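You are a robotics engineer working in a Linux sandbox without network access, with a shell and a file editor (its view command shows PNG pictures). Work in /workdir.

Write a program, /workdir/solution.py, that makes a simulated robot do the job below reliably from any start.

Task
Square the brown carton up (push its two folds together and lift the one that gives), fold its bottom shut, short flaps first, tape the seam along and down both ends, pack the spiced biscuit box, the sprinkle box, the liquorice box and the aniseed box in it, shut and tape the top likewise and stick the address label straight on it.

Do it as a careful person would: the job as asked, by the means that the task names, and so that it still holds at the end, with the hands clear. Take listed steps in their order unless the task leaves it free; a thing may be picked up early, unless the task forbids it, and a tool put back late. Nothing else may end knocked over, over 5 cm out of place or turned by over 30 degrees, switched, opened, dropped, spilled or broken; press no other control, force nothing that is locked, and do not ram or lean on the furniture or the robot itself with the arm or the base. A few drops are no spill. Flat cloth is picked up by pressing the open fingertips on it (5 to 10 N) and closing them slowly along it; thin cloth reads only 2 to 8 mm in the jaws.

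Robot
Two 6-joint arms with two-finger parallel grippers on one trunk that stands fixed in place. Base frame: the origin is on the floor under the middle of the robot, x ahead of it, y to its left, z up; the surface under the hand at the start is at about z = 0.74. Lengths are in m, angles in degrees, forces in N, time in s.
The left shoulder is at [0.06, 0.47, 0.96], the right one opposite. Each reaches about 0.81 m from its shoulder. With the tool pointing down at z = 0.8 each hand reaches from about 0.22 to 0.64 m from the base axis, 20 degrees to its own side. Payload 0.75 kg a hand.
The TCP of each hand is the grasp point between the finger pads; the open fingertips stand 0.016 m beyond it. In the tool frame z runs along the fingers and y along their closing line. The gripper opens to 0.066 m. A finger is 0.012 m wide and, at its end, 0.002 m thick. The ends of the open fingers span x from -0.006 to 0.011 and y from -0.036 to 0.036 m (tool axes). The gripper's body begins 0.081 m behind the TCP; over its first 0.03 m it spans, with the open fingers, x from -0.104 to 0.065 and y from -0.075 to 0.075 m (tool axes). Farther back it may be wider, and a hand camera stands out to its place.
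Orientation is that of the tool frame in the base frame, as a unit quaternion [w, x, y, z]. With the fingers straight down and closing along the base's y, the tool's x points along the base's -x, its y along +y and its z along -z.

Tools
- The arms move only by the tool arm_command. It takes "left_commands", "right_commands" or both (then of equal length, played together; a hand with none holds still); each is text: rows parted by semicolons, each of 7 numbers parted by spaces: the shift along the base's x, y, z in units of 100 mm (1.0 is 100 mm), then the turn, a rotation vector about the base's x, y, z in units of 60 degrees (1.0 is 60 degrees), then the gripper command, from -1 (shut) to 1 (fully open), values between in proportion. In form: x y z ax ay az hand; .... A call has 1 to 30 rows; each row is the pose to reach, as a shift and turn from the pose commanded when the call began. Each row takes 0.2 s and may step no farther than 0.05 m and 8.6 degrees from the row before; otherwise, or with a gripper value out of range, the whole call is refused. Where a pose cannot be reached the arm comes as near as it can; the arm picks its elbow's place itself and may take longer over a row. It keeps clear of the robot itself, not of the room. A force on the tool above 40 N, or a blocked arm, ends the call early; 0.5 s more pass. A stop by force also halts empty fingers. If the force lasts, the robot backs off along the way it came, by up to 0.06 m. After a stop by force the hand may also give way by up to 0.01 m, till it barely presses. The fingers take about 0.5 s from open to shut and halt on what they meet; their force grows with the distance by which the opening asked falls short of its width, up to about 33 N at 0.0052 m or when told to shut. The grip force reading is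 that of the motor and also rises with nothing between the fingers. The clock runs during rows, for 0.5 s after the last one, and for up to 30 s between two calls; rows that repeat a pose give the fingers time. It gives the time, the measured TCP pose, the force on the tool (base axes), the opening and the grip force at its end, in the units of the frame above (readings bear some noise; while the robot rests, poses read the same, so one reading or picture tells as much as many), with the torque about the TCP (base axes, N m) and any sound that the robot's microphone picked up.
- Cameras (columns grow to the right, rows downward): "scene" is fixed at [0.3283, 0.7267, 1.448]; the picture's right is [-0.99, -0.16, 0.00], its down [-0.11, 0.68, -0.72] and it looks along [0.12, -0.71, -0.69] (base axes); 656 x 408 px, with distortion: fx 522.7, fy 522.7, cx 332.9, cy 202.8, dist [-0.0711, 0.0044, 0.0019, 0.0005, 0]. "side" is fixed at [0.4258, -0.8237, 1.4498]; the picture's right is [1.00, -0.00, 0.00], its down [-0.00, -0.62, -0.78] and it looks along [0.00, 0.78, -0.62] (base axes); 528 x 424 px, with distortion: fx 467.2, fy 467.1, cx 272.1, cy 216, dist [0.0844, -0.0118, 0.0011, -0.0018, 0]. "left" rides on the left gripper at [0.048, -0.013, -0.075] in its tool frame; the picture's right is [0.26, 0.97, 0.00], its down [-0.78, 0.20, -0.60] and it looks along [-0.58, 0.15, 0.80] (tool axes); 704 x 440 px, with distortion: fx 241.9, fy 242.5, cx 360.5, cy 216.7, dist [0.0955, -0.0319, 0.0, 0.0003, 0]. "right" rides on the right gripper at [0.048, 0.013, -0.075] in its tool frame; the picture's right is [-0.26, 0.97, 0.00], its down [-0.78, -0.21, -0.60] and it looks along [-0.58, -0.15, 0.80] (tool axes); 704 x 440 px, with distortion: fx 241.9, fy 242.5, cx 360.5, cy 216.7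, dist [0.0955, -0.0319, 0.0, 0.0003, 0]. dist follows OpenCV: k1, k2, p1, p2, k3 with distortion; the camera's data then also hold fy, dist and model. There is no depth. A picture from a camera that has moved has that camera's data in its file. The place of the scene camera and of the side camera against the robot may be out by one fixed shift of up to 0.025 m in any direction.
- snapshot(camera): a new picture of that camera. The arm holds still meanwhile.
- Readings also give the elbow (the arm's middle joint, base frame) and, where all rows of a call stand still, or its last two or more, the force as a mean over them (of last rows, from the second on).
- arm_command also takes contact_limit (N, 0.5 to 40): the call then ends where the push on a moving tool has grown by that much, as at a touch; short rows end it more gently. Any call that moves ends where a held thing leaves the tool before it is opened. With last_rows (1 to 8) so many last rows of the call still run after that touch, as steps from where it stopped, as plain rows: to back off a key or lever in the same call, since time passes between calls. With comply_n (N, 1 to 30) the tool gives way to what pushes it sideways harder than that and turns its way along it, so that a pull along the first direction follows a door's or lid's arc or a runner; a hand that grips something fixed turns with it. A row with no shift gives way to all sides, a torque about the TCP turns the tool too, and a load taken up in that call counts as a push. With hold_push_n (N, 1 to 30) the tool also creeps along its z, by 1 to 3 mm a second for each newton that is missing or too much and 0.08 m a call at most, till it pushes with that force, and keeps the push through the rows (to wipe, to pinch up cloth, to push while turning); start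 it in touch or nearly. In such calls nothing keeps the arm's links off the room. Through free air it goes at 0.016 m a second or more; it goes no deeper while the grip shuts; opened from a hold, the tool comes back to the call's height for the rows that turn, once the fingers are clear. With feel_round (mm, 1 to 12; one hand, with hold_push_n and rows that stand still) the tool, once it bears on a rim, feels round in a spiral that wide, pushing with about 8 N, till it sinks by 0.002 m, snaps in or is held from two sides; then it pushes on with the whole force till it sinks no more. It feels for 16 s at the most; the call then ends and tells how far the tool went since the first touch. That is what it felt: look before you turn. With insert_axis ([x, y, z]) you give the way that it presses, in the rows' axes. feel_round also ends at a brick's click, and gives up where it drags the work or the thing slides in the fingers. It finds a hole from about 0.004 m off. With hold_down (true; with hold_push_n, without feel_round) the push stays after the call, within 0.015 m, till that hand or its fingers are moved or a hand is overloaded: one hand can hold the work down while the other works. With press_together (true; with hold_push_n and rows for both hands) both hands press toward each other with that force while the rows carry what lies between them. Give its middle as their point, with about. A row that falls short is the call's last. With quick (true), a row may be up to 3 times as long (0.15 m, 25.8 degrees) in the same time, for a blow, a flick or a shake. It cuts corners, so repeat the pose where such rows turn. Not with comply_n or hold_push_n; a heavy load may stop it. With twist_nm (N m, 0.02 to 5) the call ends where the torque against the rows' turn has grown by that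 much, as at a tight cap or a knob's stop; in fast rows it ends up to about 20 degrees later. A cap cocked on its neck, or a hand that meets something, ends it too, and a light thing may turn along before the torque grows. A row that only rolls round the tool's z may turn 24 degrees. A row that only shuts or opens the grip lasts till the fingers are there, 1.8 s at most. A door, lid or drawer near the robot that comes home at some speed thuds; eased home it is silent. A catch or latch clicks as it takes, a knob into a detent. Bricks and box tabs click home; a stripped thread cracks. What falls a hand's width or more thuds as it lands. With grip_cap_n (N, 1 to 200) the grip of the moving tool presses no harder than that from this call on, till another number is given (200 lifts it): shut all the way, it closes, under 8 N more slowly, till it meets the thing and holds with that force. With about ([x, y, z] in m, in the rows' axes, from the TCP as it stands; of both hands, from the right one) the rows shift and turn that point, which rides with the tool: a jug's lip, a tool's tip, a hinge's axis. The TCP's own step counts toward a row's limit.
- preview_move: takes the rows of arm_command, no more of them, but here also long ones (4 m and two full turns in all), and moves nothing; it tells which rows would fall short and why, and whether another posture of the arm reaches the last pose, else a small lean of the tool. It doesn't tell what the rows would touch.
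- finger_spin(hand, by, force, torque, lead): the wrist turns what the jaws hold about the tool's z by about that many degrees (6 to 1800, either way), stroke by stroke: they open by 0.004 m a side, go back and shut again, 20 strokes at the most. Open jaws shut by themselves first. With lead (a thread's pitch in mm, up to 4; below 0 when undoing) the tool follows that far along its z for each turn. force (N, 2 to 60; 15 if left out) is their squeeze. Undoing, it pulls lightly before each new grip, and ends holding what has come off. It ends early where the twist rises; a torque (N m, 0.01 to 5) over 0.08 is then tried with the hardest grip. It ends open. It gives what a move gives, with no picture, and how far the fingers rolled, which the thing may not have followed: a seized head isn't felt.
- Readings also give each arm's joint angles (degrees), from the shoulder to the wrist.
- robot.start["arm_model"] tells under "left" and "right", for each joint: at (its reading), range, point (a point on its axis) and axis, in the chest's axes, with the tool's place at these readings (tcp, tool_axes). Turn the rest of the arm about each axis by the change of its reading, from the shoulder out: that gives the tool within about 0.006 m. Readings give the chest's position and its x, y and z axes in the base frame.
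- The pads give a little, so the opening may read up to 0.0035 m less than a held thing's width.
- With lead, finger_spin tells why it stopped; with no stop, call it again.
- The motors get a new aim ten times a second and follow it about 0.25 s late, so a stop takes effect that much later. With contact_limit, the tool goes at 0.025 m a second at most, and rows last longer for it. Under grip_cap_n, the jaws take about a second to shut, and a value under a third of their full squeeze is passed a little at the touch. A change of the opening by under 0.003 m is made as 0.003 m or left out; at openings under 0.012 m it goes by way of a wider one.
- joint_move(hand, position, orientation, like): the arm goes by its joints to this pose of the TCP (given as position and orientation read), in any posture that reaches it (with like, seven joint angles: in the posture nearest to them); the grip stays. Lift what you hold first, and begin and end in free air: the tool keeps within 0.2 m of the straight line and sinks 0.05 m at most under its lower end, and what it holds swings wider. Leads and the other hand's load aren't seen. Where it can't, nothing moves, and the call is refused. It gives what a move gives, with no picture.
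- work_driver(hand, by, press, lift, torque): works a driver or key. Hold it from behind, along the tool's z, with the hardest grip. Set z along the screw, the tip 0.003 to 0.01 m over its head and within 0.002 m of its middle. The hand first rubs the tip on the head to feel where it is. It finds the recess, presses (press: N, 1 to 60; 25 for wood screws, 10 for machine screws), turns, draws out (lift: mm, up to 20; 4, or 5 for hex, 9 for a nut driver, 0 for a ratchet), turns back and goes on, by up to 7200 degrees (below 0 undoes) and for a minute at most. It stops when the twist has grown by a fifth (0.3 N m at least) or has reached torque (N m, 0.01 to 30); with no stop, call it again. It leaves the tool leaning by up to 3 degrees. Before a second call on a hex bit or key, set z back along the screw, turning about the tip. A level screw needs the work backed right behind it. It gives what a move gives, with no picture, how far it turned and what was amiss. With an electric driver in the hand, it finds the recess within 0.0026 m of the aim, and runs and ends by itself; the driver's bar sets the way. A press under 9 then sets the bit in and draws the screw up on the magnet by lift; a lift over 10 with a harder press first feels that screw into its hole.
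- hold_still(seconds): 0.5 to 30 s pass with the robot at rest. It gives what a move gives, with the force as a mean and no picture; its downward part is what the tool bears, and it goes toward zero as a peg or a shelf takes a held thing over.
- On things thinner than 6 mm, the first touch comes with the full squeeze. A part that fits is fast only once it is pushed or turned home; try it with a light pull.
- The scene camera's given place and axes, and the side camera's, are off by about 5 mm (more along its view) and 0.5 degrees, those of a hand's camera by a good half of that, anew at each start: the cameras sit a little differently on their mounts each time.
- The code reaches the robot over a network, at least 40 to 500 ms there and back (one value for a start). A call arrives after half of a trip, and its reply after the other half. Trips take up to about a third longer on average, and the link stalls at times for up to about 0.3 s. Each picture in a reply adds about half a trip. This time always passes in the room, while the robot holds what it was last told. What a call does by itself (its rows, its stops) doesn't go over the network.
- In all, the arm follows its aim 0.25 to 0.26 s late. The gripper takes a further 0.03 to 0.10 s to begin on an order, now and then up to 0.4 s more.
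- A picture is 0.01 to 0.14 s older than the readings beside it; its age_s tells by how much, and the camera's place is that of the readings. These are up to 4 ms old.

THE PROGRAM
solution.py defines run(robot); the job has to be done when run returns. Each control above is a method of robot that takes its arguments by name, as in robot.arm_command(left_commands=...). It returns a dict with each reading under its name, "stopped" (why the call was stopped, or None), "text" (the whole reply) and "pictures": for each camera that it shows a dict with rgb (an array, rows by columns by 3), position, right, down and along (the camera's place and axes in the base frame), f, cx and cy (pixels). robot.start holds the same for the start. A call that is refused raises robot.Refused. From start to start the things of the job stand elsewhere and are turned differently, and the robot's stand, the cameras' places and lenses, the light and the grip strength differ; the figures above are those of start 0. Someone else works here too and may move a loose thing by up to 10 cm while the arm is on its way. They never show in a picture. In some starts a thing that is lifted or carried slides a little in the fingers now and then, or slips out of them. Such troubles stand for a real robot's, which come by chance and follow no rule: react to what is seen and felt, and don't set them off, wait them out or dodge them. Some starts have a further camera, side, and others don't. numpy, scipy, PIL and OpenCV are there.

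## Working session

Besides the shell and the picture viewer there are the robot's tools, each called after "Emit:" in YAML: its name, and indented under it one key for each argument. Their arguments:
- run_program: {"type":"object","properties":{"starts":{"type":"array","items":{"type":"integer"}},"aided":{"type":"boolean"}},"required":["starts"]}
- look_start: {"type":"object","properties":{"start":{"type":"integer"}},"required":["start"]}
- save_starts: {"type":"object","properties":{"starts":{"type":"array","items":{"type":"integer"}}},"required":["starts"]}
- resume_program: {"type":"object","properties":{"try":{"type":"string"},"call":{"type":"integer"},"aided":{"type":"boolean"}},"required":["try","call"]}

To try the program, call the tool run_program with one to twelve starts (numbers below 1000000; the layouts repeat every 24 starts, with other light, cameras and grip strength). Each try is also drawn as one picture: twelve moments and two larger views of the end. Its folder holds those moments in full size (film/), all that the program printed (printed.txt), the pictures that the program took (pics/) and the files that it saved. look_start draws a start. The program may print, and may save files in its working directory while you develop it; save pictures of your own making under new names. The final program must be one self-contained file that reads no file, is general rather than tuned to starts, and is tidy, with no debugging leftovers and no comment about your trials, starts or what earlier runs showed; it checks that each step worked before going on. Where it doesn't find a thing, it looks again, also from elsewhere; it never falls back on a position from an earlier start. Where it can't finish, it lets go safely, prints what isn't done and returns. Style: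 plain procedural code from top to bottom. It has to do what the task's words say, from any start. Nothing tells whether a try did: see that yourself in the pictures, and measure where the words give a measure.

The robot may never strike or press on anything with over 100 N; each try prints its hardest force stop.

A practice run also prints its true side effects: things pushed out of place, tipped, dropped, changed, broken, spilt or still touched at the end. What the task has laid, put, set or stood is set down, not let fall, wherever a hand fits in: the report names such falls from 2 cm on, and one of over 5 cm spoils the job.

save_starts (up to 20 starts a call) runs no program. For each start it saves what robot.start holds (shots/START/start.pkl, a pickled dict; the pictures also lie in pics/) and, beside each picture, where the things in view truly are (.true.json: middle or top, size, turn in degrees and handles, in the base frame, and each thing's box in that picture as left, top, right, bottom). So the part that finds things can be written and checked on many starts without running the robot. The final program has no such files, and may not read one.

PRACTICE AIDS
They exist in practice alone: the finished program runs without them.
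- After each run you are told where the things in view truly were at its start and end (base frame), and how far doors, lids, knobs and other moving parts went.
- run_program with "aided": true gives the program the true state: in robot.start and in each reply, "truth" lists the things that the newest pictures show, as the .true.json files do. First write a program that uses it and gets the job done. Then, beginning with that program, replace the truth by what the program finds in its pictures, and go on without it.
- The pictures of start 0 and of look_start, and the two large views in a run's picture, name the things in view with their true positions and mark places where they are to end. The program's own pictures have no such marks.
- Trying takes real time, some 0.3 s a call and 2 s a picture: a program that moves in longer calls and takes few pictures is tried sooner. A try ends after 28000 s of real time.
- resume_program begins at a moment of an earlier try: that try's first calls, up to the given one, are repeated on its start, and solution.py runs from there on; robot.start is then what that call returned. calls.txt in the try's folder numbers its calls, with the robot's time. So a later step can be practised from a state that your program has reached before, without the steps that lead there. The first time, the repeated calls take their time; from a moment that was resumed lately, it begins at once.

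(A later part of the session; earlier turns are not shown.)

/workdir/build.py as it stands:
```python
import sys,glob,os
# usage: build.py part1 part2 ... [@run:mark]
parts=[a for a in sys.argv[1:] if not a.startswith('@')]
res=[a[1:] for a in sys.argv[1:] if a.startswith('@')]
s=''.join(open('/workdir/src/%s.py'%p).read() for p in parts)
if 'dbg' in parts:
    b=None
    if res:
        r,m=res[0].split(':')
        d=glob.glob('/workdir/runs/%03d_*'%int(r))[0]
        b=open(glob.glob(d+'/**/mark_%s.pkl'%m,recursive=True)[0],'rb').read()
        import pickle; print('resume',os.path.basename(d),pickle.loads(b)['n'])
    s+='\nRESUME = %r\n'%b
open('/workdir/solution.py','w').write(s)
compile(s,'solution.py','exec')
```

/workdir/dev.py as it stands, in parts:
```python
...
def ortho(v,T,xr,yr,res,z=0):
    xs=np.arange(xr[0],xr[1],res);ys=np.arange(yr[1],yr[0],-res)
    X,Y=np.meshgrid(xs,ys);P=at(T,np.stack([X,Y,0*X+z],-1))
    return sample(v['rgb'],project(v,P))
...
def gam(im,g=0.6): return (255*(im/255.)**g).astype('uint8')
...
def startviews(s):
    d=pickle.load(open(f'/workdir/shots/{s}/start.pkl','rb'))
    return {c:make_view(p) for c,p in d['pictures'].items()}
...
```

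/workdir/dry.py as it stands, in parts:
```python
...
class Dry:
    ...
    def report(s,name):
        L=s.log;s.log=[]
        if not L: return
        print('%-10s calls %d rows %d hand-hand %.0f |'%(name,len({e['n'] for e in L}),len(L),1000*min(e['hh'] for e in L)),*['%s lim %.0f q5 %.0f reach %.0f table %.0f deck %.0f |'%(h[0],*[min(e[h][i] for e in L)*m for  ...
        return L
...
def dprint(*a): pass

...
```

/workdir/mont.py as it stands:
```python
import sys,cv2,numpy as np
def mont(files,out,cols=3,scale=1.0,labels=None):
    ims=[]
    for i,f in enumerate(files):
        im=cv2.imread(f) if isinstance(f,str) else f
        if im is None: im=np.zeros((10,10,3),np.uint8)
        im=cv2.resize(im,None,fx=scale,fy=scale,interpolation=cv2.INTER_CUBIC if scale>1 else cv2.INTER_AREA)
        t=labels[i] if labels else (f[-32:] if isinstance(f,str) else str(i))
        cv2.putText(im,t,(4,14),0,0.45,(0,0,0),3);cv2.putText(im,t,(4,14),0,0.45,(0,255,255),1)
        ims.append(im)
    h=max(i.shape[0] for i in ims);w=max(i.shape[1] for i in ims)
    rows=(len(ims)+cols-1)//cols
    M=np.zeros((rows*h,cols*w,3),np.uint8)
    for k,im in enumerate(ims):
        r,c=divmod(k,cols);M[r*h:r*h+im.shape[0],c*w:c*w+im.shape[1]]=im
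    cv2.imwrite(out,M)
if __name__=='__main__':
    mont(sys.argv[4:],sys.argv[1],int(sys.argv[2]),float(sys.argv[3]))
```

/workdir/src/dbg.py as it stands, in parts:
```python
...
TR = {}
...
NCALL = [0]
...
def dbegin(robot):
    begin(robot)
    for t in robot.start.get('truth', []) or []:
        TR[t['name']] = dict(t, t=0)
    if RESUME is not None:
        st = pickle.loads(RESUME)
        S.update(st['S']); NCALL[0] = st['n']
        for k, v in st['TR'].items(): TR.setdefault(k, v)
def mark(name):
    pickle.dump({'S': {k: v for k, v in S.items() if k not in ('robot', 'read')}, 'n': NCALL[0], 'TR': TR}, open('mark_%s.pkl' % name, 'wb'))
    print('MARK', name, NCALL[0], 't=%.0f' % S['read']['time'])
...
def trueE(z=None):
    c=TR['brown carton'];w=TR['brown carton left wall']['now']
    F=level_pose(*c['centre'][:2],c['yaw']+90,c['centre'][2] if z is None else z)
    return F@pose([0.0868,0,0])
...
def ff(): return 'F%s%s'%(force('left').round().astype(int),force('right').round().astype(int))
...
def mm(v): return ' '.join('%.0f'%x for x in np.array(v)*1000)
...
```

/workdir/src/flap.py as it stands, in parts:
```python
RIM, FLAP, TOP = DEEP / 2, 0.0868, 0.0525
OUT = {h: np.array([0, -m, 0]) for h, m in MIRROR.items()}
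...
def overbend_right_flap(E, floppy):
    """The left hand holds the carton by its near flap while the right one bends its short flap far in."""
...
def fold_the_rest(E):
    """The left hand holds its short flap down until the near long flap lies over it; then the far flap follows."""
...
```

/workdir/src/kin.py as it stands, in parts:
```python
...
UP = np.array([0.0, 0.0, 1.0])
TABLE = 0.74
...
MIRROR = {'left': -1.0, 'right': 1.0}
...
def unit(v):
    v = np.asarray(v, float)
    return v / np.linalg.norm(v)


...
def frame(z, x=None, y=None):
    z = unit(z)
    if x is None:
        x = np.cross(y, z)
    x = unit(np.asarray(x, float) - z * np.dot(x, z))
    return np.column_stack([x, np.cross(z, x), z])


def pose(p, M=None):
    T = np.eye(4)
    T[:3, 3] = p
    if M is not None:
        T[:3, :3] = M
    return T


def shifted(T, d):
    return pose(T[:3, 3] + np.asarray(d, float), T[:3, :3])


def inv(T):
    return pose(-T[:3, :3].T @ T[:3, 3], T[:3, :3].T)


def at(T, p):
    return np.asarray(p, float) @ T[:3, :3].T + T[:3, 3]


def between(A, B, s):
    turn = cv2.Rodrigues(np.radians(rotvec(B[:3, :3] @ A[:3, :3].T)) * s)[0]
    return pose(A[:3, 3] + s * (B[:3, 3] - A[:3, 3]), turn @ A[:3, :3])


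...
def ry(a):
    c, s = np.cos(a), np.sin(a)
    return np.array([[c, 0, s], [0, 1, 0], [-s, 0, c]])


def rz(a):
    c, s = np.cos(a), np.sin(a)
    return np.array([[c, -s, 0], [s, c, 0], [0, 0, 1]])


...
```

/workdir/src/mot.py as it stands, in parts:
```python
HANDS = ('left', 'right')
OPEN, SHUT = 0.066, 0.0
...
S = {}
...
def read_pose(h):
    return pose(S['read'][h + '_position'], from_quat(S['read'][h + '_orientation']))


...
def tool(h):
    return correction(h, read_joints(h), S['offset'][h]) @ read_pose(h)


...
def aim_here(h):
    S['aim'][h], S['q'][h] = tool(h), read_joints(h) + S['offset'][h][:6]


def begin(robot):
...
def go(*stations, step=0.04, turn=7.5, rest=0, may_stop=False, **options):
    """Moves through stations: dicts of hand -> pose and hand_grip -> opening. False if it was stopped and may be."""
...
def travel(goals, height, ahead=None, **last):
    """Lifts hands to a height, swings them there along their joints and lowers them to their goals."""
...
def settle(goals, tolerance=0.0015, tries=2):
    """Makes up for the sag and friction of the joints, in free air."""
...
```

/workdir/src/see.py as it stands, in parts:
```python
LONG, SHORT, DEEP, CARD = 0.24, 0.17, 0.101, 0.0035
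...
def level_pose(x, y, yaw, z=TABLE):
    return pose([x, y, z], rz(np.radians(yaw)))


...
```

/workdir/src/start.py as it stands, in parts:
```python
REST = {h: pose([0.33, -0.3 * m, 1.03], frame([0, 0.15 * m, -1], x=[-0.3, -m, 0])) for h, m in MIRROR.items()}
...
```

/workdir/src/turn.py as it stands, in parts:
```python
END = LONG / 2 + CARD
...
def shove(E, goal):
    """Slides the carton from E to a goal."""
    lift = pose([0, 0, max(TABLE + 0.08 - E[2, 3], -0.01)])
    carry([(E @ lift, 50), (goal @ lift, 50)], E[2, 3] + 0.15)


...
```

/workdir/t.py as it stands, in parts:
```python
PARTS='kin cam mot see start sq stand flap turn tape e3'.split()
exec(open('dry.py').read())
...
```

```bash
cd /workdir && cat > src/e3.py <<'E'
def ps(n):
    E=trueE();c=TR['brown carton']
    print(n,mm(E[:3,3]),c['yaw']+90,c['tilt'],'|',*[mm(at(inv(E),at(tool(h),[0,0,0.016])))+',' for h in HANDS],ff())
def pin(F,tilt,gap,up,side,w):
    goals,t={},np.radians(tilt)
    for h in HANDS:
        M=rz(np.radians(side))@frame(-OUT[h]*np.cos(t)-UP*np.sin(t),x=UP*up)
        tips=[M@[x,y,0.016] for x in (-0.003,0.008) for y in (-w/2,w/2)]
        tip=min(tips,key=lambda p:p@OUT[h])
        if abs(side)<1: tip=tip-M[:,1]*(tip@M[:,1])
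        goals[h]=F@pose(OUT[h]*(END+gap)-tip,M);goals[h+'_grip']=w
    return goals
def run(robot):
    dbegin(robot)
    last=None
    for tilt,up,side,w in ((30,-1,0,0.066),(0,-1,0,0.066),(-8,-1,0,0.066),(30,-1,0,0),(0,-1,0,0),(30,1,0,0.066),(50,1,0,0.066),(30,1,0,0)):
        E=trueE(TABLE+0.1265)
        P=lambda F,g:pin(F,tilt,g,up,side,w)
        if last!=up: travel({h:P(E,0.035)[h] for h in HANDS},1.05)
        last=up
        print(tilt,up,side,w)
        go(P(E,0.03),P(E,0.01),dict(P(E,-0.02),step=0.007),rest=1)
        go(P(shifted(E,0.035*UP),-0.02),step=0.01,rest=3);ps(' up')
        go(dict(P(E,-0.02),step=0.01),P(E,0.03),step=0.012)
E
python3 build.py kin cam mot see dbg start sq stand flap turn tape e3 @61:creased
```

```text
resume 061_start18 95
```

Emit:
resume_program:
  try: "061_start18"
  call: 95
  aided: true

```text
start 18: the program crashed; ended at 217 s after 1 calls; force stops 0; side effects: none; picture: runs/081_start18/film.png
truly, at the start (base frame, m): brown carton middle [0.45, 0.035, 0.742], turned -90.0 degrees; spiced biscuit box middle [0.371, 0.256, 0.76], turned 163.0 degrees; brown carton inside top [0.405, 0.035, 0.828], turned -90.0 degrees; sprinkle box middle [0.468, 0.392, 0.76], turned 17.0 degrees; liquorice box middle [0.609, 0.355, 0.755], turned 0.0 degrees; aniseed box middle [0.637, 0.107, 0.756], turned -41.0 degrees; address label middle [0.665, -0.32, 0.815], turned -90.0 degrees; brown carton front bottom flap middle [0.356, 0.035, 0.742], turned to 0.0 degrees (shut 90.0, open 0.0); brown carton back bottom flap middle [0.356, -0.135, 0.752], turned to 0.0 degrees (shut 90.0, open 0.0); brown carton left bottom flap middle [0.36, 0.07, 0.749], turned to 0.0 degrees (shut 90.0, open 0.0); brown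 carton right bottom flap middle [0.36, -0.17, 0.745], turned to -0.0 degrees (shut 90.0, open 0.0); brown carton back wall middle [0.45, -0.135, 0.752], turned to 178.0 degrees (shut 90.0, open 0.0); brown carton left wall middle [0.45, 0.07, 0.749], turned to 2.0 degrees (shut 90.0, open 0.0); brown carton right wall middle [0.45, -0.17, 0.745], turned to 2.0 degrees (shut 90.0, open 0.0); brown carton left top flap middle [0.54, 0.07, 0.749], turned to 0.0 degrees (shut 90.0, open 0.0); brown carton front top flap middle [0.544, 0.035, 0.742], turned to 0.0 degrees (shut 90.0, open 0.0)
truly, at the end (base frame, m): brown carton middle [0.275, -0.116, 0.876], turned -63.0 degrees; spiced biscuit box middle [0.371, 0.256, 0.76], turned 163.0 degrees; brown carton inside top [0.352, -0.076, 0.921], turned -63.0 degrees; sprinkle box middle [0.468, 0.392, 0.76], turned 17.0 degrees; liquorice box middle [0.609, 0.355, 0.755], turned 0.0 degrees; aniseed box middle [0.639, 0.107, 0.756], turned -42.0 degrees; address label middle [0.665, -0.32, 0.815], turned -90.0 degrees; brown carton right bottom flap middle [0.389, -0.147, 0.925], turned to 88.0 degrees (shut 90.0, open 0.0); brown carton right wall middle [0.409, -0.186, 0.876], turned to 88.9 degrees (shut 90.0, open 0.0); brown carton left bottom flap middle [0.316, -0.008, 0.925], turned to 87.8 degrees (shut 90.0, open 0.0); brown carton left wall middle [0.297, 0.031, 0.876], turned to 88.9 degrees (shut 90.0, open 0.0); brown carton back bottom flap middle [0.402, -0.054, 0.956], turned to 48.2 degrees (shut 90.0, open 0.0); brown carton front bottom flap middle [0.302, -0.102, 0.958], turned to 44.4 degrees (shut 90.0, open 0.0); brown carton right top flap middle [0.408, -0.186, 0.787], turned to 0.0 degrees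 (shut 90.0, open 0.0); brown carton back wall middle [0.431, -0.039, 0.876], turned to 91.1 degrees (shut 90.0, open 0.0); brown carton left top flap middle [0.297, 0.031, 0.787], turned to -0.0 degrees (shut 90.0, open 0.0)
truly, parts that move: brown carton front bottom flap turns from 90 (shut) to 0 (open) degrees: 0 at the start, -1.2 to 89.1 on the way, 44.4 at the end; brown carton back bottom flap turns from 90 (shut) to 0 (open) degrees: 0 at the start, -15.1 to 83 on the way, 48.2 at the end; brown carton left bottom flap turns from 90 (shut) to 0 (open) degrees: 0 at the start, -0.7 to 93.1 on the way, 87.8 at the end; brown carton right bottom flap turns from 90 (shut) to 0 (open) degrees: -0 at the start, -0 to 143.3 on the way, 88 at the end; brown carton back wall turns from 90 (shut) to 0 (open) degrees: 178 at the start, 45 to 178 on the way, 91.1 at the end; brown carton left wall turns from 90 (shut) to 0 (open) degrees: 2 at the start, 2 to 135 on the way, 88.9 at the end; brown carton right wall turns from 90 (shut) to 0 (open) degrees: 2 at the start, 2 to 135 on the way, 88.9 at the end; brown carton left top flap turns from 90 (shut) to 0 (open) degrees: 0 at the start, 0 to 0 on the way, -0 at the end
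  TEXT 96 left hand out of reach, approached as far as the arm can: row 14 (row 14: the arm can't take that pose from this posture; short by 0.02 m and 1.0 degrees)
Traceback (most recent call last):
  File "solution.py", line 1059, in run
    if last!=up: travel({h:P(E,0.035)[h] for h in HANDS},1.05)
                 ~~~~~~^^^^^^^^^^^^^^^^^^^^^^^^^^^^^^^^^^^^^^^
  File "solution.py", line 349, in travel
    go(up, *[dict(station, step=0.05, turn=8.5) for station in way], dict(goals, step=0.025, **last), rest=1)
    ~~^^^^^^^^^^^^^^^^^^^^^^^^^^^^^^^^^^^^^^^^^^^^^^^^^^^^^^^^^^^^^^^^^^^^^^^^^^^^^^^^^^^^^^^^^^^^^^^^^^^^^^^
  File "solution.py", line 299, in go
    raise RuntimeError('a move was cut short: %s' % (S['read']['stopped'] or 'out of reach'))
RuntimeError: a move was cut short: out of reach
```

```bash
cd /workdir && python3 - <<'E'
s=open('src/e3.py').read()
s=s.replace("    last=None\n","    last=None\n    travel(REST,1.05);shove(trueE(TABLE+0.1365),level_pose(0.43,-0.01,0,TABLE+0.1365));travel(REST,1.05);mark('mid')\n")
open('src/e3.py','w').write(s)
E
python3 build.py kin cam mot see dbg start sq stand flap turn tape e3 @61:creased
```

```text
resume 061_start18 95
```

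Emit:
resume_program:
  try: "061_start18"
  call: 95
  aided: true

```text
start 18: the program crashed; ended at 245 s after 12 calls; force stops 0; side effects: none; picture: runs/082_start18/film.png
truly, at the start (base frame, m): brown carton middle [0.45, 0.035, 0.742], turned -90.0 degrees; spiced biscuit box middle [0.371, 0.256, 0.76], turned 163.0 degrees; brown carton inside top [0.405, 0.035, 0.828], turned -90.0 degrees; sprinkle box middle [0.468, 0.392, 0.76], turned 17.0 degrees; liquorice box middle [0.609, 0.355, 0.755], turned 0.0 degrees; aniseed box middle [0.637, 0.107, 0.756], turned -41.0 degrees; address label middle [0.665, -0.32, 0.815], turned -90.0 degrees; brown carton front bottom flap middle [0.356, 0.035, 0.742], turned to 0.0 degrees (shut 90.0, open 0.0); brown carton back bottom flap middle [0.356, -0.135, 0.752], turned to 0.0 degrees (shut 90.0, open 0.0); brown carton left bottom flap middle [0.36, 0.07, 0.749], turned to 0.0 degrees (shut 90.0, open 0.0); brown carton right bottom flap middle [0.36, -0.17, 0.745], turned to -0.0 degrees (shut 90.0, open 0.0); brown carton back wall middle [0.45, -0.135, 0.752], turned to 178.0 degrees (shut 90.0, open 0.0); brown carton left wall middle [0.45, 0.07, 0.749], turned to 2.0 degrees (shut 90.0, open 0.0); brown carton right wall middle [0.45, -0.17, 0.745], turned to 2.0 degrees (shut 90.0, open 0.0); brown carton left top flap middle [0.54, 0.07, 0.749], turned to 0.0 degrees (shut 90.0, open 0.0); brown carton front top flap middle [0.544, 0.035, 0.742], turned to 0.0 degrees (shut 90.0, open 0.0)
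truly, at the end (base frame, m): brown carton middle [0.202, -0.024, 0.87], turned -81.0 degrees; spiced biscuit box middle [0.371, 0.256, 0.76], turned 163.0 degrees; brown carton inside top [0.286, -0.01, 0.918], turned -81.0 degrees; sprinkle box middle [0.468, 0.392, 0.76], turned 17.0 degrees; liquorice box middle [0.609, 0.355, 0.755], turned 0.0 degrees; aniseed box middle [0.639, 0.107, 0.756], turned -42.0 degrees; address label middle [0.665, -0.32, 0.815], turned -90.0 degrees; brown carton right wall middle [0.307, -0.131, 0.875], turned to 89.8 degrees (shut 90.0, open 0.0); brown carton left wall middle [0.269, 0.11, 0.873], turned to 89.8 degrees (shut 90.0, open 0.0); brown carton right top flap middle [0.31, -0.131, 0.785], turned to -0.0 degrees (shut 90.0, open 0.0); brown carton left top flap middle [0.272, 0.11, 0.783], turned to 0.3 degrees (shut 90.0, open 0.0); brown carton left bottom flap middle [0.273, 0.067, 0.922], turned to 86.9 degrees (shut 90.0, open 0.0); brown carton right bottom flap middle [0.298, -0.088, 0.923], turned to 87.2 degrees (shut 90.0, open 0.0); brown carton back wall middle [0.374, 0.003, 0.877], turned to 90.2 degrees (shut 90.0, open 0.0); brown carton back bottom flap middle [0.339, -0.002, 0.956], turned to 47.2 degrees (shut 90.0, open 0.0); brown carton front bottom flap middle [0.228, -0.019, 0.953], turned to 43.8 degrees (shut 90.0, open 0.0)
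truly, parts that move: brown carton front bottom flap turns from 90 (shut) to 0 (open) degrees: 0 at the start, 0 to 44.4 on the way, 43.8 at the end; brown carton back bottom flap turns from 90 (shut) to 0 (open) degrees: 0 at the start, 0 to 48.2 on the way, 47.2 at the end; brown carton left bottom flap turns from 90 (shut) to 0 (open) degrees: 0 at the start, 0 to 87.8 on the way, 86.9 at the end; brown carton right bottom flap turns from 90 (shut) to 0 (open) degrees: -0 at the start, -0 to 88 on the way, 87.2 at the end; brown carton back wall turns from 90 (shut) to 0 (open) degrees: 178 at the start, 90.2 to 178 on the way, 90.2 at the end; brown carton left wall turns from 90 (shut) to 0 (open) degrees: 2 at the start, 2 to 89.8 on the way, 89.8 at the end; brown carton right wall turns from 90 (shut) to 0 (open) degrees: 2 at the start, 2 to 89.8 on the way, 89.8 at the end; brown carton left top flap turns from 90 (shut) to 0 (open) degrees: 0 at the start, 0 to 0.3 on the way, 0.3 at the end
pinched C[0.277, -0.12, 0.876] y-64 t90 w90 L87 R87 F44 B48 F[-8 17  0][12 -9 -2]
carried C[0.202, -0.023, 0.87] y-81 t88 w90 L87 R87 F44~ B48 F[-5  4  0][ 3  1 -2]
MARK mid 102 t=231
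30 -1 0 0.066
 up 288 -10 870 10.0 88 | 10 123 13, 10 -129 18, F[-4 23 -4][  2 -20  -4]
0 -1 0 0.066
  TEXT 107 left hand out of reach, approached as far as the arm can: row 3 (row 3: joint 6 at its end (1 is at the shoulder); short by 0.004 m and 8.0 degrees)
Traceback (most recent call last):
  File "solution.py", line 1063, in run
    go(P(E,0.03),P(E,0.01),dict(P(E,-0.02),step=0.007),rest=1)
    ~~^^^^^^^^^^^^^^^^^^^^^^^^^^^^^^^^^^^^^^^^^^^^^^^^^^^^^^^^
  File "solution.py", line 299, in go
    raise RuntimeError('a move was cut short: %s' % (S['read']['stopped'] or 'out of reach'))
RuntimeError: a move was cut short: out of reach
```

```bash
cd /workdir && python3 - <<'E'
s=open('src/e3.py').read()
s=s.replace("    travel(REST,1.05);shove(trueE(TABLE+0.1365),level_pose(0.43,-0.01,0,TABLE+0.1365));travel(REST,1.05);mark('mid')\n","    travel(REST,1.08)\n")
import re
s=re.sub(r"in \(\(30,-1.*\):\n","in ((30,1,0,0.066),(45,1,0,0.066),(30,1,0,0),(15,1,0,0.066),(30,-1,0,0),(30,-1,0,0.066)):\n",s)
s=s.replace("travel({h:P(E,0.035)[h] for h in HANDS},1.05)","travel({h:P(E,0.06)[h] for h in HANDS},1.08)")
open('src/e3.py','w').write(s)
E
cat > t3.py <<'E'
PARTS='kin cam mot see start sq stand flap turn tape e3'.split()
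exec(open('dry.py').read())
R=Dry()
def dbegin(r): begin(r)
def trueE(z): return level_pose(0.35,-0.1,16,z)
def ps(n): R.report(n)
run(R)
E
python3 t3.py; python3 build.py kin cam mot see dbg start sq stand flap turn tape e3 @59:stood
```

```text
30 1 0 0.066
 up        calls 5 rows 70 hand-hand 156 | l lim 23 q5 22 reach 48 table 68 deck 43 | r lim 27 q5 69 reach 78 table 67 deck 161 |
45 1 0 0.066
 up        calls 3 rows 25 hand-hand 202 | l lim 34 q5 13 reach 207 table 67 deck 55 | r lim 42 q5 60 reach 211 table 67 deck 169 |
30 1 0 0
 up        calls 3 rows 25 hand-hand 203 | l lim 34 q5 13 reach 212 table 67 deck 54 | r lim 42 q5 60 reach 216 table 70 deck 168 |
15 1 0 0.066
 up        calls 3 rows 25 hand-hand 204 | l lim 21 q5 25 reach 248 table 28 deck 53 | r lim 33 q5 69 reach 209 table 30 deck 173 |
30 -1 0 0
 up        calls 5 rows 65 hand-hand 203 | l lim 16 q5 22 reach 242 table 30 deck 47 | r lim 30 q5 69 reach 153 table 30 deck 173 |
30 -1 0 0.066
 up        calls 3 rows 24 hand-hand 202 | l lim 18 q5 23 reach 242 table 109 deck 56 | r lim 37 q5 69 reach 216 table 109 deck 173 |
resume 059_start18 71
```

Emit:
resume_program:
  try: "059_start18"
  call: 71
  aided: true

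```text
start 18: the program crashed; ended at 162 s after 7 calls; force stops 0; side effects: none; picture: runs/083_start18/film.png
truly, at the start (base frame, m): brown carton middle [0.45, 0.035, 0.742], turned -90.0 degrees; spiced biscuit box middle [0.371, 0.256, 0.76], turned 163.0 degrees; brown carton inside top [0.405, 0.035, 0.828], turned -90.0 degrees; sprinkle box middle [0.468, 0.392, 0.76], turned 17.0 degrees; liquorice box middle [0.609, 0.355, 0.755], turned 0.0 degrees; aniseed box middle [0.637, 0.107, 0.756], turned -41.0 degrees; address label middle [0.665, -0.32, 0.815], turned -90.0 degrees; brown carton front bottom flap middle [0.356, 0.035, 0.742], turned to 0.0 degrees (shut 90.0, open 0.0); brown carton back bottom flap middle [0.356, -0.135, 0.752], turned to 0.0 degrees (shut 90.0, open 0.0); brown carton left bottom flap middle [0.36, 0.07, 0.749], turned to 0.0 degrees (shut 90.0, open 0.0); brown carton right bottom flap middle [0.36, -0.17, 0.745], turned to -0.0 degrees (shut 90.0, open 0.0); brown carton back wall middle [0.45, -0.135, 0.752], turned to 178.0 degrees (shut 90.0, open 0.0); brown carton left wall middle [0.45, 0.07, 0.749], turned to 2.0 degrees (shut 90.0, open 0.0); brown carton right wall middle [0.45, -0.17, 0.745], turned to 2.0 degrees (shut 90.0, open 0.0); brown carton left top flap middle [0.54, 0.07, 0.749], turned to 0.0 degrees (shut 90.0, open 0.0); brown carton front top flap middle [0.544, 0.035, 0.742], turned to 0.0 degrees (shut 90.0, open 0.0)
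truly, at the end (base frame, m): brown carton middle [0.292, -0.111, 0.876], turned -34.0 degrees; spiced biscuit box middle [0.371, 0.256, 0.76], turned 163.0 degrees; brown carton inside top [0.341, -0.04, 0.921], turned -34.0 degrees; sprinkle box middle [0.468, 0.392, 0.76], turned 17.0 degrees; liquorice box middle [0.609, 0.355, 0.755], turned 0.0 degrees; aniseed box middle [0.639, 0.107, 0.756], turned -42.0 degrees; address label middle [0.665, -0.32, 0.815], turned -90.0 degrees; brown carton right wall middle [0.468, -0.14, 0.876], turned to 61.6 degrees (shut 90.0, open 0.0); brown carton left wall middle [0.269, -0.001, 0.876], turned to 61.6 degrees (shut 90.0, open 0.0); brown carton right top flap middle [0.468, -0.141, 0.787], turned to -0.0 degrees (shut 90.0, open 0.0); brown carton left top flap middle [0.269, -0.001, 0.787], turned to 0.0 degrees (shut 90.0, open 0.0); brown carton right bottom flap middle [0.468, -0.141, 0.966], turned to -0.0 degrees (shut 90.0, open 0.0); brown carton left bottom flap middle [0.269, -0.001, 0.966], turned to 0.0 degrees (shut 90.0, open 0.0); brown carton back wall middle [0.445, -0.03, 0.876], turned to 118.4 degrees (shut 90.0, open 0.0); brown carton back top flap middle [0.445, -0.031, 0.783], turned to 1.0 degrees (shut 90.0, open 0.0); brown carton front top flap middle [0.292, -0.111, 0.783], turned to 1.0 degrees (shut 90.0, open 0.0)
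truly, parts that move: brown carton front bottom flap turns from 90 (shut) to 0 (open) degrees: 0 at the start, -0.3 to 0.9 on the way, -0.3 at the end; brown carton back bottom flap turns from 90 (shut) to 0 (open) degrees: 0 at the start, -15.1 to 0 on the way, -1 at the end; brown carton left bottom flap turns from 90 (shut) to 0 (open) degrees: 0 at the start, 0 to 0 on the way, 0 at the end; brown carton right bottom flap turns from 90 (shut) to 0 (open) degrees: -0 at the start, -0 to -0 on the way, -0 at the end; brown carton back wall turns from 90 (shut) to 0 (open) degrees: 178 at the start, 45 to 178 on the way, 118.4 at the end; brown carton left wall turns from 90 (shut) to 0 (open) degrees: 2 at the start, 2 to 135 on the way, 61.6 at the end; brown carton right wall turns from 90 (shut) to 0 (open) degrees: 2 at the start, 2 to 135 on the way, 61.6 at the end; brown carton left top flap turns from 90 (shut) to 0 (open) degrees: 0 at the start, 0 to 0 on the way, 0 at the end
30 1 0 0.066
 up 340 -37 876 55.0 90 | 38 50 17, -84 -130 17, F[ 0  2 -4][ 0 -1 -3]
45 1 0 0.066
  TEXT 78 left hand out of reach, approached as far as the arm can: row 2 (row 2: joint 4 at its end (1 is at the shoulder); short by 0.013 m and 4.0 degrees)
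Traceback (most recent call last):
  File "solution.py", line 1063, in run
    go(P(E,0.03),P(E,0.01),dict(P(E,-0.02),step=0.007),rest=1)
    ~~^^^^^^^^^^^^^^^^^^^^^^^^^^^^^^^^^^^^^^^^^^^^^^^^^^^^^^^^
  File "solution.py", line 299, in go
    raise RuntimeError('a move was cut short: %s' % (S['read']['stopped'] or 'out of reach'))
RuntimeError: a move was cut short: out of reach
```

```bash
cd /workdir && python3 - <<'E'
s=open('src/e3.py').read()
s=s.replace("    travel(REST,1.08)\n","""    for h in HANDS: S['sent'][h]=read_pose(h);aim_here(h)
    go({h:shifted(S['aim'][h],0.05*OUT[h]+0.03*UP) for h in HANDS});travel(REST,1.05);NCALL[0]=192;mark('mid')
""").replace("(15,1,0,0.066),(30,-1,0,0),(30,-1,0,0.066)","(15,1,0,0.066),(30,-1,0,0),(6,-1,0,0.066),(-6,-1,0,0.066)")
open('src/e3.py','w').write(s)
E
sed -i 's/level_pose(0.35,-0.1,16,z)/level_pose(0.402,0.02,3,z)/' t3.py; python3 t3.py; python3 build.py kin cam mot see dbg start sq stand flap turn tape e3 @78:back
```

```text
resume 078_start18 185Traceback (most recent call last):
  File "/workdir/t3.py", line 7, in <module>
    run(R)
    ~~~^^^
  File "<string>", line 970, in run
NameError: name 'NCALL' is not defined. Did you mean: 'CELL'?
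```

Emit:
resume_program:
  try: "078_start18"
  call: 190
  aided: true

```text
start 18: the program ran to its end; ended at 502 s after 27 calls; force stops 1, the hardest at 46 N; side effects: none; picture: runs/084_start18/film.png
truly, at the start (base frame, m): brown carton middle [0.45, 0.035, 0.742], turned -90.0 degrees; spiced biscuit box middle [0.371, 0.256, 0.76], turned 163.0 degrees; brown carton inside top [0.405, 0.035, 0.828], turned -90.0 degrees; sprinkle box middle [0.468, 0.392, 0.76], turned 17.0 degrees; liquorice box middle [0.609, 0.355, 0.755], turned 0.0 degrees; aniseed box middle [0.637, 0.107, 0.756], turned -41.0 degrees; address label middle [0.665, -0.32, 0.815], turned -90.0 degrees; brown carton front bottom flap middle [0.356, 0.035, 0.742], turned to 0.0 degrees (shut 90.0, open 0.0); brown carton back bottom flap middle [0.356, -0.135, 0.752], turned to 0.0 degrees (shut 90.0, open 0.0); brown carton left bottom flap middle [0.36, 0.07, 0.749], turned to 0.0 degrees (shut 90.0, open 0.0); brown carton right bottom flap middle [0.36, -0.17, 0.745], turned to -0.0 degrees (shut 90.0, open 0.0); brown carton back wall middle [0.45, -0.135, 0.752], turned to 178.0 degrees (shut 90.0, open 0.0); brown carton left wall middle [0.45, 0.07, 0.749], turned to 2.0 degrees (shut 90.0, open 0.0); brown carton right wall middle [0.45, -0.17, 0.745], turned to 2.0 degrees (shut 90.0, open 0.0); brown carton left top flap middle [0.54, 0.07, 0.749], turned to 0.0 degrees (shut 90.0, open 0.0); brown carton front top flap middle [0.544, 0.035, 0.742], turned to 0.0 degrees (shut 90.0, open 0.0)
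truly, at the end (base frame, m): brown carton middle [0.336, -0.003, 0.876], turned -86.0 degrees; spiced biscuit box middle [0.371, 0.256, 0.76], turned 163.0 degrees; brown carton inside top [0.423, 0.003, 0.921], turned -86.0 degrees; sprinkle box middle [0.468, 0.392, 0.76], turned 17.0 degrees; liquorice box middle [0.609, 0.355, 0.755], turned 0.0 degrees; aniseed box middle [0.639, 0.107, 0.756], turned -42.0 degrees; address label middle [0.665, -0.32, 0.815], turned -90.0 degrees; brown carton right wall middle [0.431, -0.119, 0.876], turned to 89.8 degrees (shut 90.0, open 0.0); brown carton left wall middle [0.415, 0.124, 0.876], turned to 89.8 degrees (shut 90.0, open 0.0); brown carton right bottom flap middle [0.428, -0.076, 0.923], turned to 89.8 degrees (shut 90.0, open 0.0); brown carton right top flap middle [0.431, -0.12, 0.786], turned to -1.1 degrees (shut 90.0, open 0.0); brown carton left top flap middle [0.415, 0.123, 0.786], turned to 1.3 degrees (shut 90.0, open 0.0); brown carton left bottom flap middle [0.417, 0.081, 0.923], turned to 89.8 degrees (shut 90.0, open 0.0); brown carton front bottom flap middle [0.379, 0.0, 0.927], turned to 90.1 degrees (shut 90.0, open 0.0); brown carton back bottom flap middle [0.466, 0.005, 0.927], turned to 90.1 degrees (shut 90.0, open 0.0); brown carton back wall middle [0.509, 0.008, 0.876], turned to 90.2 degrees (shut 90.0, open 0.0)
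truly, parts that move: brown carton front bottom flap turns from 90 (shut) to 0 (open) degrees: 0 at the start, 0 to 90.2 on the way, 90.1 at the end; brown carton back bottom flap turns from 90 (shut) to 0 (open) degrees: 0 at the start, 0 to 90.3 on the way, 90.1 at the end; brown carton left bottom flap turns from 90 (shut) to 0 (open) degrees: 0 at the start, 0 to 90 on the way, 89.8 at the end; brown carton right bottom flap turns from 90 (shut) to 0 (open) degrees: -0 at the start, -0 to 95.5 on the way, 89.8 at the end; brown carton back wall turns from 90 (shut) to 0 (open) degrees: 178 at the start, 90.2 to 178 on the way, 90.2 at the end; brown carton left wall turns from 90 (shut) to 0 (open) degrees: 2 at the start, 2 to 89.8 on the way, 89.8 at the end; brown carton right wall turns from 90 (shut) to 0 (open) degrees: 2 at the start, 2 to 89.8 on the way, 89.8 at the end; brown carton left top flap turns from 90 (shut) to 0 (open) degrees: 0 at the start, 0 to 1.5 on the way, 1.3 at the end
MARK mid 192 t=431
30 1 0 0.066
 up 401 17 876 3.0 90 | 14 129 13, 16 -130 14, F[-2 14 -3][ -1 -14  -4]
45 1 0 0.066
 up 401 14 876 3.0 90 | 12 130 16, 12 -131 15, F[-2 13 -4][  0 -13  -4]
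30 1 0 0
 up 401 12 876 3.0 90 | 16 127 15, 15 -130 16, F[-2 15 -4][  0 -13  -4]
15 1 0 0.066
 up 419 8 902 3.0 90 | -1 127 -10, -0 -129 -11, F[ 3 12 -5][  5 -12  -5]
30 -1 0 0
 up 410 7 876 4.0 90 | 16 123 22, 15 -127 20, F[-2 13 -4][  0 -12  -3]
6 -1 0 0.066
 up 427 4 905 5.0 90 | 0 124 -6, 0 -128 -8, F[ 3 13 -5][  6 -12  -5]
-6 -1 0 0.066
 up 437 0 904 4.0 90 | -0 126 5, 1 -128 4, F[ 4 14 -5][  5 -14  -4]
```

```bash
cd /workdir && cat > src/turn.py <<'E'


END, SIDE = LONG / 2 + CARD, SHORT / 2 + CARD


def on_corners(E, gap, tilt=58):
    """Both hands with open fingers astride two opposite upright edges of the carton E."""
    goals, t = {}, np.radians(tilt)
    for h in HANDS:
        out = -MIRROR[h] * unit([1, 1, 0])
        M = frame(-out * np.cos(t) - UP * np.sin(t), x=-UP)
        corner = -MIRROR[h] * np.array([SIDE, END, 0]) + 0.005 * UP
        goals[h] = E @ pose(corner + out * (gap - OPEN / 2) - M @ [-0.003, 0, 0.016], M)
    return goals


def shove(E, goal):
    """Slides the carton from E to a goal."""
    way = [on_corners(between(E, goal, s), -0.003) for s in np.linspace(0, 1, 7)]
    travel(on_corners(E, 0.05), E[2, 3] + 0.15, {h: [s[h] for s in way] for h in HANDS}, left_grip=OPEN, right_grip=OPEN)
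    settle(on_corners(E, 0.05), 0.003)
    go(on_corners(E, 0.015), dict(way[0], step=0.007), rest=1)
    dprint('caged')
    go(*way[1:], step=0.015, turn=6, rest=2)
    dprint('shoved')
    go(dict(on_corners(goal, 0.015), step=0.007), on_corners(goal, 0.05))


def pinching(F, tilt, gap):
    """Both hands with open fingertips at the end walls of a carton, on the y axis of F."""
    goals, t = {}, np.radians(tilt)
    for h in HANDS:
        M = frame(-OUT[h] * np.cos(t) - UP * np.sin(t), x=-UP)
        goals[h] = F @ pose(OUT[h] * (END + gap) - M @ [np.interp(tilt, [-5, 5], [0.008, -0.003]), 0, 0.016], M)
    return goals


def turn_over(E, goal):
    """Pinches the carton that stands on its top flaps at E, rolls it over and sets it down on its bottom at a goal."""
    start, end = E @ pose([0, 0, 0.005]), goal @ pose([0, 0, -0.005])
    way = [(start @ pose([0, 0, 0], ry(np.pi)), -8)]
    for s in np.linspace(0, 1, 13):
        F = between(start, end, s) @ pose([0, 0, 0], ry(np.pi * (1 - s)))
        F[2, 3] = TABLE + np.interp(s, [0, 0.15, 0.45, 0.8, 1], [0.17, 0.2, 0.19, 0.13, 0.09])
        way.append((F, np.interp(s, [0, 0.3, 0.7, 1], [-8, 0, 0, 8])))
    way.append((shifted(end, -0.003 * UP), 8))
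    stations = [pinching(F, t, -0.018) for F, t in way]
    travel(pinching(*way[0], 0.035), E[2, 3] + 0.12, {h: [s[h] for s in stations] for h in HANDS}, left_grip=OPEN, right_grip=OPEN)
    settle(pinching(*way[0], 0.035), 0.003)
    go(pinching(*way[0], 0.01), dict(stations[0], step=0.007), rest=1)
    dprint('pinched')
    go(*stations[1:], step=0.015, turn=6, rest=2)
    dprint('carried')
    go(dict(pinching(*way[-1], 0.008), step=0.007), pinching(*way[-1], 0.04))
E
cat > t3.py <<'E'
PARTS='kin cam mot see start sq stand flap turn tape'.split()
exec(open('dry.py').read())
def tryit(name,f):
    R=Dry();begin(R);travel(REST,1.05);R.log=[]
    try: f();travel(REST,1.05)
    except RuntimeError as e: print(name,'FAIL',e)
    R.report(name)
T,L=TABLE+0.1365,TABLE+0.0525
tryit('c2t',lambda:shove(level_pose(0.35,-0.1,16,T),level_pose(0.39,-0.1,46,T)))
tryit('t2m',lambda:shove(level_pose(0.39,-0.1,46,T),level_pose(0.38,-0.04,0,T)))
tryit('low',lambda:shove(level_pose(0.37,0.0,10,L),level_pose(0.39,-0.1,46,L)))
for a,b in (((0.38,-0.04,0),(0.37,0,0)),((0.38,-0.06,10),(0.37,0,10)),((0.38,-0.08,15),(0.37,-0.03,15)),((0.38,-0.08,0),(0.37,-0.03,5))):
    tryit('turn %s'%(a,),lambda:turn_over(level_pose(*a,T),level_pose(*b,L)))
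for a in ((0.35,-0.1,16),(0.36,-0.03,10),(0.36,0,10),(0.36,0.03,5),(0.36,0.03,0),(0.36,0.06,0),(0.36,0.06,10),(0.38,0.03,10)):
    tryit('close %s'%(a,),lambda:(overbend_right_flap(level_pose(*a,L),False),fold_the_rest(level_pose(*a,L))))
E
python3 t3.py
```

```text
c2t        calls 7 rows 55 hand-hand 142 | l lim 30 q5 40 reach 41 table 172 deck 134 | r lim 31 q5 21 reach 151 table 176 deck 63 |
t2m        calls 7 rows 58 hand-hand 143 | l lim 14 q5 40 reach 13 table 173 deck 132 | r lim 40 q5 17 reach 164 table 174 deck 60 |
low        calls 7 rows 58 hand-hand 143 | l lim 26 q5 30 reach 76 table 88 deck 134 | r lim 41 q5 2 reach 151 table 92 deck 31 |
turn (0.38, -0.04, 0) calls 9 rows 113 hand-hand 207 | l lim 5 q5 67 reach 183 table -11 deck 134 | r lim 5 q5 72 reach 183 table -11 deck 134 |
DRY: left unreachable/jump call 7 row 5 [0.363 0.068 0.94 ] [  39.   25.  124.  -45.  -63. -175.] [ 38.  25. 125. 135.  64.   1.]
turn (0.38, -0.06, 10) FAIL a move was cut short: out of reach
turn (0.38, -0.06, 10) calls 6 rows 49 hand-hand 207 | l lim 0 q5 2 reach 200 table 28 deck 106 | r lim 31 q5 79 reach 200 table 27 deck 148 |
DRY: left unreachable/jump call 7 row 4 [0.349 0.041 0.936] [  46.   25.  124.  -33.  -59. -175.] [ 46.  25. 125. 147.  60.   1.]
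turn (0.38, -0.08, 15) FAIL a move was cut short: out of reach
turn (0.38, -0.08, 15) calls 6 rows 47 hand-hand 207 | l lim 0 q5 1 reach 200 table 28 deck 84 | r lim 28 q5 79 reach 180 table 26 deck 153 |
turn (0.38, -0.08, 0) calls 9 rows 115 hand-hand 207 | l lim 1 q5 62 reach 184 table -11 deck 120 | r lim 10 q5 77 reach 181 table -11 deck 136 |
close (0.35, -0.1, 16) calls 25 rows 237 hand-hand 60 | l lim 36 q5 14 reach 77 table 108 deck 57 | r lim 29 q5 50 reach 131 table 117 deck 97 |
close (0.36, -0.03, 10) calls 25 rows 233 hand-hand 57 | l lim 39 q5 20 reach 96 table 108 deck 68 | r lim 30 q5 43 reach 110 table 117 deck 92 |
close (0.36, 0, 10) calls 25 rows 233 hand-hand 57 | l lim 43 q5 20 reach 113 table 109 deck 68 | r lim 26 q5 42 reach 87 table 117 deck 94 |
close (0.36, 0.03, 5) calls 25 rows 233 hand-hand 56 | l lim 42 q5 27 reach 109 table 109 deck 72 | r lim 22 q5 35 reach 66 table 117 deck 84 |
close (0.36, 0.03, 0) calls 25 rows 233 hand-hand 55 | l lim 38 q5 33 reach 91 table 109 deck 77 | r lim 23 q5 30 reach 70 table 117 deck 77 |
close (0.36, 0.06, 0) calls 25 rows 234 hand-hand 55 | l lim 41 q5 35 reach 105 table 109 deck 77 | r lim 17 q5 30 reach 45 table 117 deck 76 |
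close (0.36, 0.06, 10) calls 25 rows 234 hand-hand 56 | l lim 43 q5 23 reach 141 table 109 deck 69 | r lim 15 q5 40 reach 38 table 117 deck 95 |
close (0.38, 0.03, 10) calls 25 rows 233 hand-hand 56 | l lim 42 q5 23 reach 112 table 109 deck 77 | r lim 19 q5 43 reach 51 table 117 deck 105 |
```

```bash
cd /workdir && cat > lay2.py <<'E'
from dev import *
ims=[]
xr=(0.05,0.9);yr=(-0.7,0.8);res=0.0042
for s in range(24):
    V=startviews(s);im=None
    for c in ('scene','side'):
        if c not in V: continue
        o=ortho(V[c],pose([0,0,0.74],rz(-np.pi/2)),(-yr[1],-yr[0]),xr,res)
        im=o if im is None else np.where((im.sum(2,keepdims=True)==0),o,im)
    im=gam(im[:,:,::-1],0.7).copy()
    for y in np.arange(-0.6,0.8,0.2): u=int((yr[1]-y)/res);im[::3,u]=(0,255,255) if abs(y)<0.01 else (255,255,255)
    for x in np.arange(0.2,0.9,0.2): u=int((xr[1]-x)/res);im[u,::3]=255
    ims.append(im)
mont(ims,'v/a.png',4,1.0,[str(s) for s in range(24)])
E
python3 lay2.py
```

```text
(no output)
```

View /workdir/v/a.png

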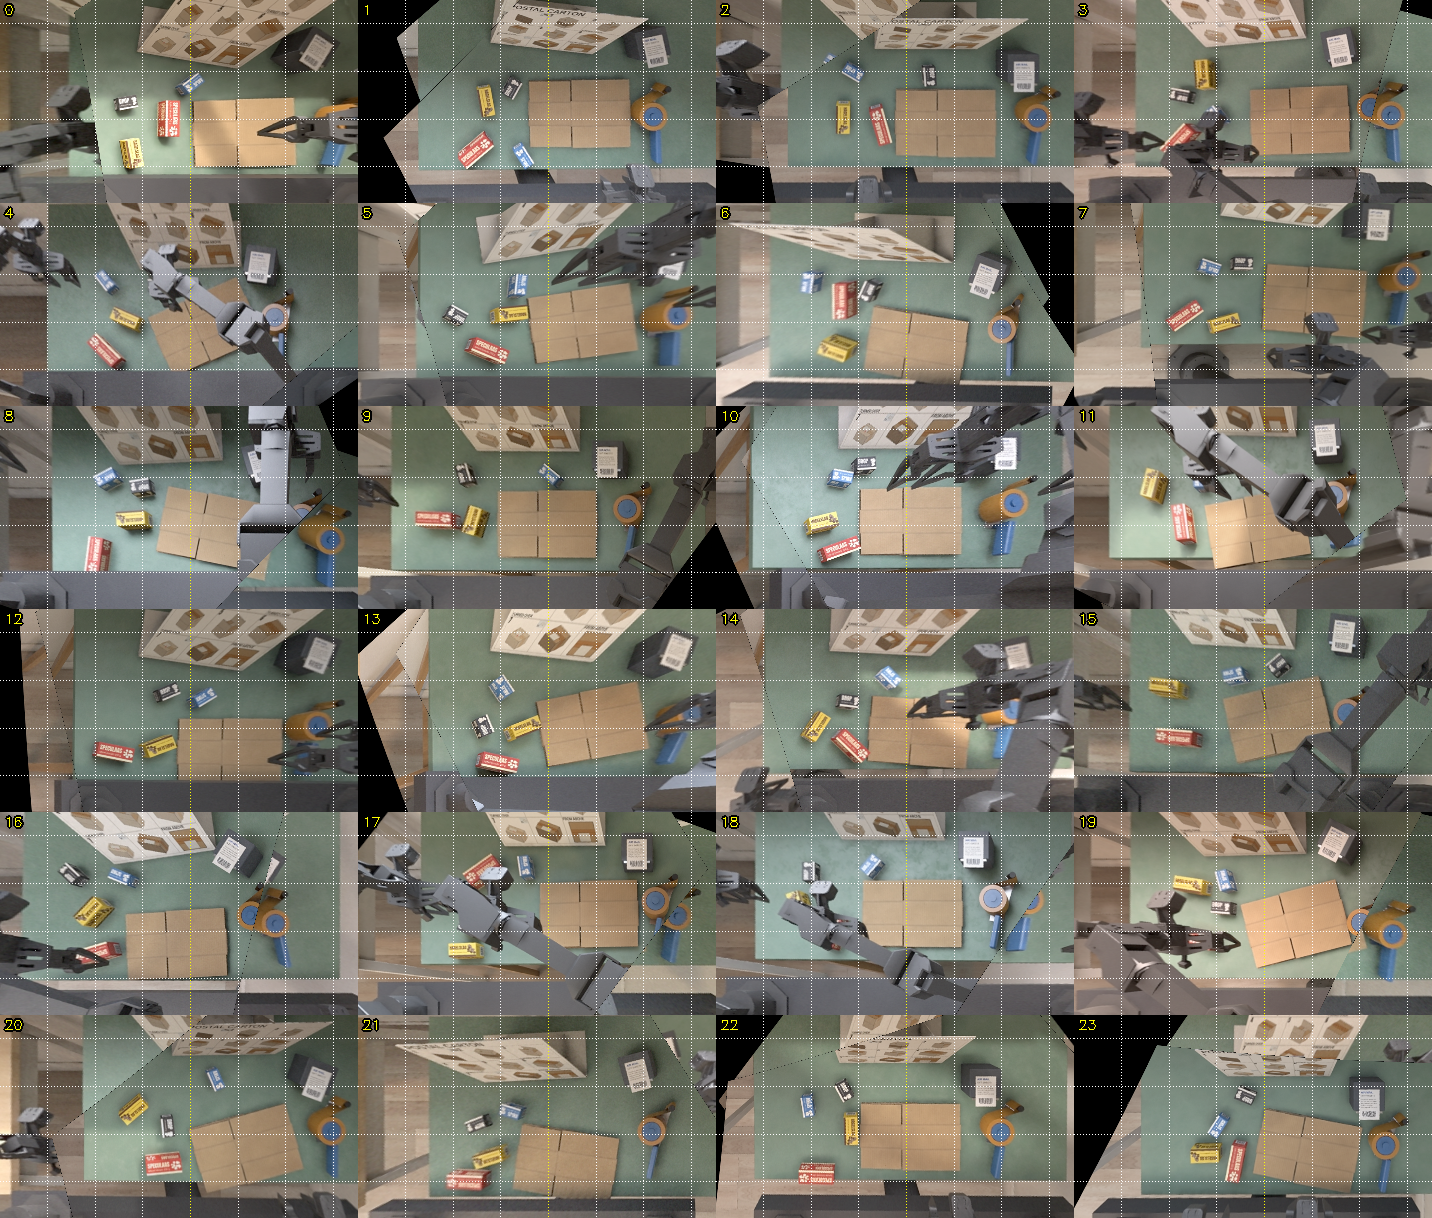

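```bash
cd /workdir && python3 - <<'E'
s=open('src/turn.py').read()
s=s[:s.index("def pinching")]+'''def pinching(F, tilt, gap):
    """Both hands with open fingertips end-on at the end walls of a carton, on the y axis of F."""
    goals, t = {}, np.radians(tilt)
    for h in HANDS:
        M = frame(-OUT[h] * np.cos(t) - UP * np.sin(t), x=-UP)
        goals[h] = F @ pose(OUT[h] * (END + gap) - M @ [0, 0, 0.016], M)
    return goals


def rolled(place, angle, lift=0.0):
    """The carton over a place on the table, rolled by an angle from standing on its bottom."""
    M = ry(np.radians(angle))
    corners = np.array([(x, 0, z) for x in (-SIDE, SIDE) for z in (-TOP, RIM + FLAP)]) @ M.T
    return place @ pose([-corners[:, 0].mean(), 0, lift - corners[:, 2].min()], M)


def quarter_roll(start, end, first, last, point):
    """Pinches the carton at a point of its end walls and rolls it from one angle and place to another."""
    way = []
    for s in np.linspace(0, 1, 13):
        angle = first + (last - first) * np.clip(1.2 * s - 0.1, 0, 1)
        C = rolled(between(start, end, s), angle, np.interp(s, [0, 0.1, 0.85, 1], [0, 0.03, 0.03, -0.002]))
        way.append((C @ pose(point, ry(np.radians(-last))), np.interp(s, [0.5, 1], [0, 15])))
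    stations = [pinching(*w, -0.018) for w in way]
    travel(pinching(*way[0], 0.03), 1.0, {h: [s[h] for s in stations] for h in HANDS}, left_grip=0.056, right_grip=0.056)
    settle(pinching(*way[0], 0.03), 0.003)
    go(pinching(*way[0], 0.01), dict(stations[0], step=0.007), rest=1)
    dprint('pinched')
    go(*stations[1:], step=0.015, turn=6, rest=2)
    dprint('carried')
    go(dict(pinching(way[-1][0], 20, 0.008), step=0.007), pinching(way[-1][0], 25, 0.035))


def turn_over(E, goal, sg=1):
    start, end = [shifted(F, (TABLE - F[2, 3]) * UP) for F in (E, goal)]
    quarter_roll(start, end, 180 * sg, 90 * sg, [-0.035 * sg, 0, -0.005])
    quarter_roll(end, end, 90 * sg, 0, [-0.045 * sg, 0, 0.032])
'''
open('src/turn.py','w').write(s)
E
cat > t3.py <<'E'
PARTS='kin cam mot see start sq stand flap turn tape'.split()
exec(open('dry.py').read())
def tryit(name,f):
    R=Dry();begin(R);travel(REST,1.05);R.log=[]
    try: f();travel(REST,1.05)
    except RuntimeError as e: print(name,'FAIL',e)
    R.report(name)
T,L=TABLE+0.1365,TABLE+0.0525
for sg in (1,-1):
  for a,b in (((0.38,-0.02,0),(0.37,0.03,0)),((0.38,-0.04,10),(0.37,0.03,0)),((0.38,-0.06,20),(0.37,0.03,0)),((0.43,-0.04,10),(0.42,0.03,0))):
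    tryit('turn %d %s'%(sg,a,),lambda:turn_over(level_pose(*a,T),level_pose(*b,L),sg))
E
python3 t3.py
```

```text
turn 1 (0.38, -0.02, 0) calls 15 rows 183 hand-hand 206 | l lim 18 q5 1 reach 184 table 42 deck 95 | r lim 20 q5 1 reach 183 table 42 deck 95 |
turn 1 (0.38, -0.04, 10) calls 16 rows 202 hand-hand 206 | l lim 18 q5 0 reach 184 table 42 deck 94 | r lim 17 q5 2 reach 168 table 42 deck 97 |
turn 1 (0.38, -0.06, 20) calls 16 rows 198 hand-hand 206 | l lim 18 q5 2 reach 184 table 42 deck 91 | r lim 17 q5 2 reach 111 table 42 deck 94 |
turn 1 (0.43, -0.04, 10) calls 16 rows 204 hand-hand 206 | l lim 19 q5 0 reach 183 table 42 deck 144 | r lim 18 q5 1 reach 121 table 42 deck 146 |
turn -1 (0.38, -0.02, 0) calls 14 rows 173 hand-hand 206 | l lim 19 q5 1 reach 182 table 42 deck 71 | r lim 19 q5 1 reach 181 table 42 deck 71 |
turn -1 (0.38, -0.04, 10) calls 15 rows 175 hand-hand 206 | l lim 19 q5 1 reach 182 table 42 deck 23 | r lim 15 q5 1 reach 181 table 42 deck 106 |
DRY: left unreachable/jump call 2 row 16 [0.404 0.157 1.007] [ 41.  -5. 124.   2.   5. -77.] [  42.   -4.  125.   76.    1. -153.]
turn -1 (0.38, -0.06, 20) FAIL a move was cut short: out of reach
turn -1 (0.38, -0.06, 20) calls 1 rows 16 hand-hand 357 | l lim 47 q5 6 reach 200 table 234 deck 145 | r lim 47 q5 3 reach 190 table 266 deck 161 |
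turn -1 (0.43, -0.04, 10) calls 15 rows 175 hand-hand 205 | l lim 20 q5 0 reach 153 table 42 deck 73 | r lim 14 q5 1 reach 138 table 42 deck 157 |
```

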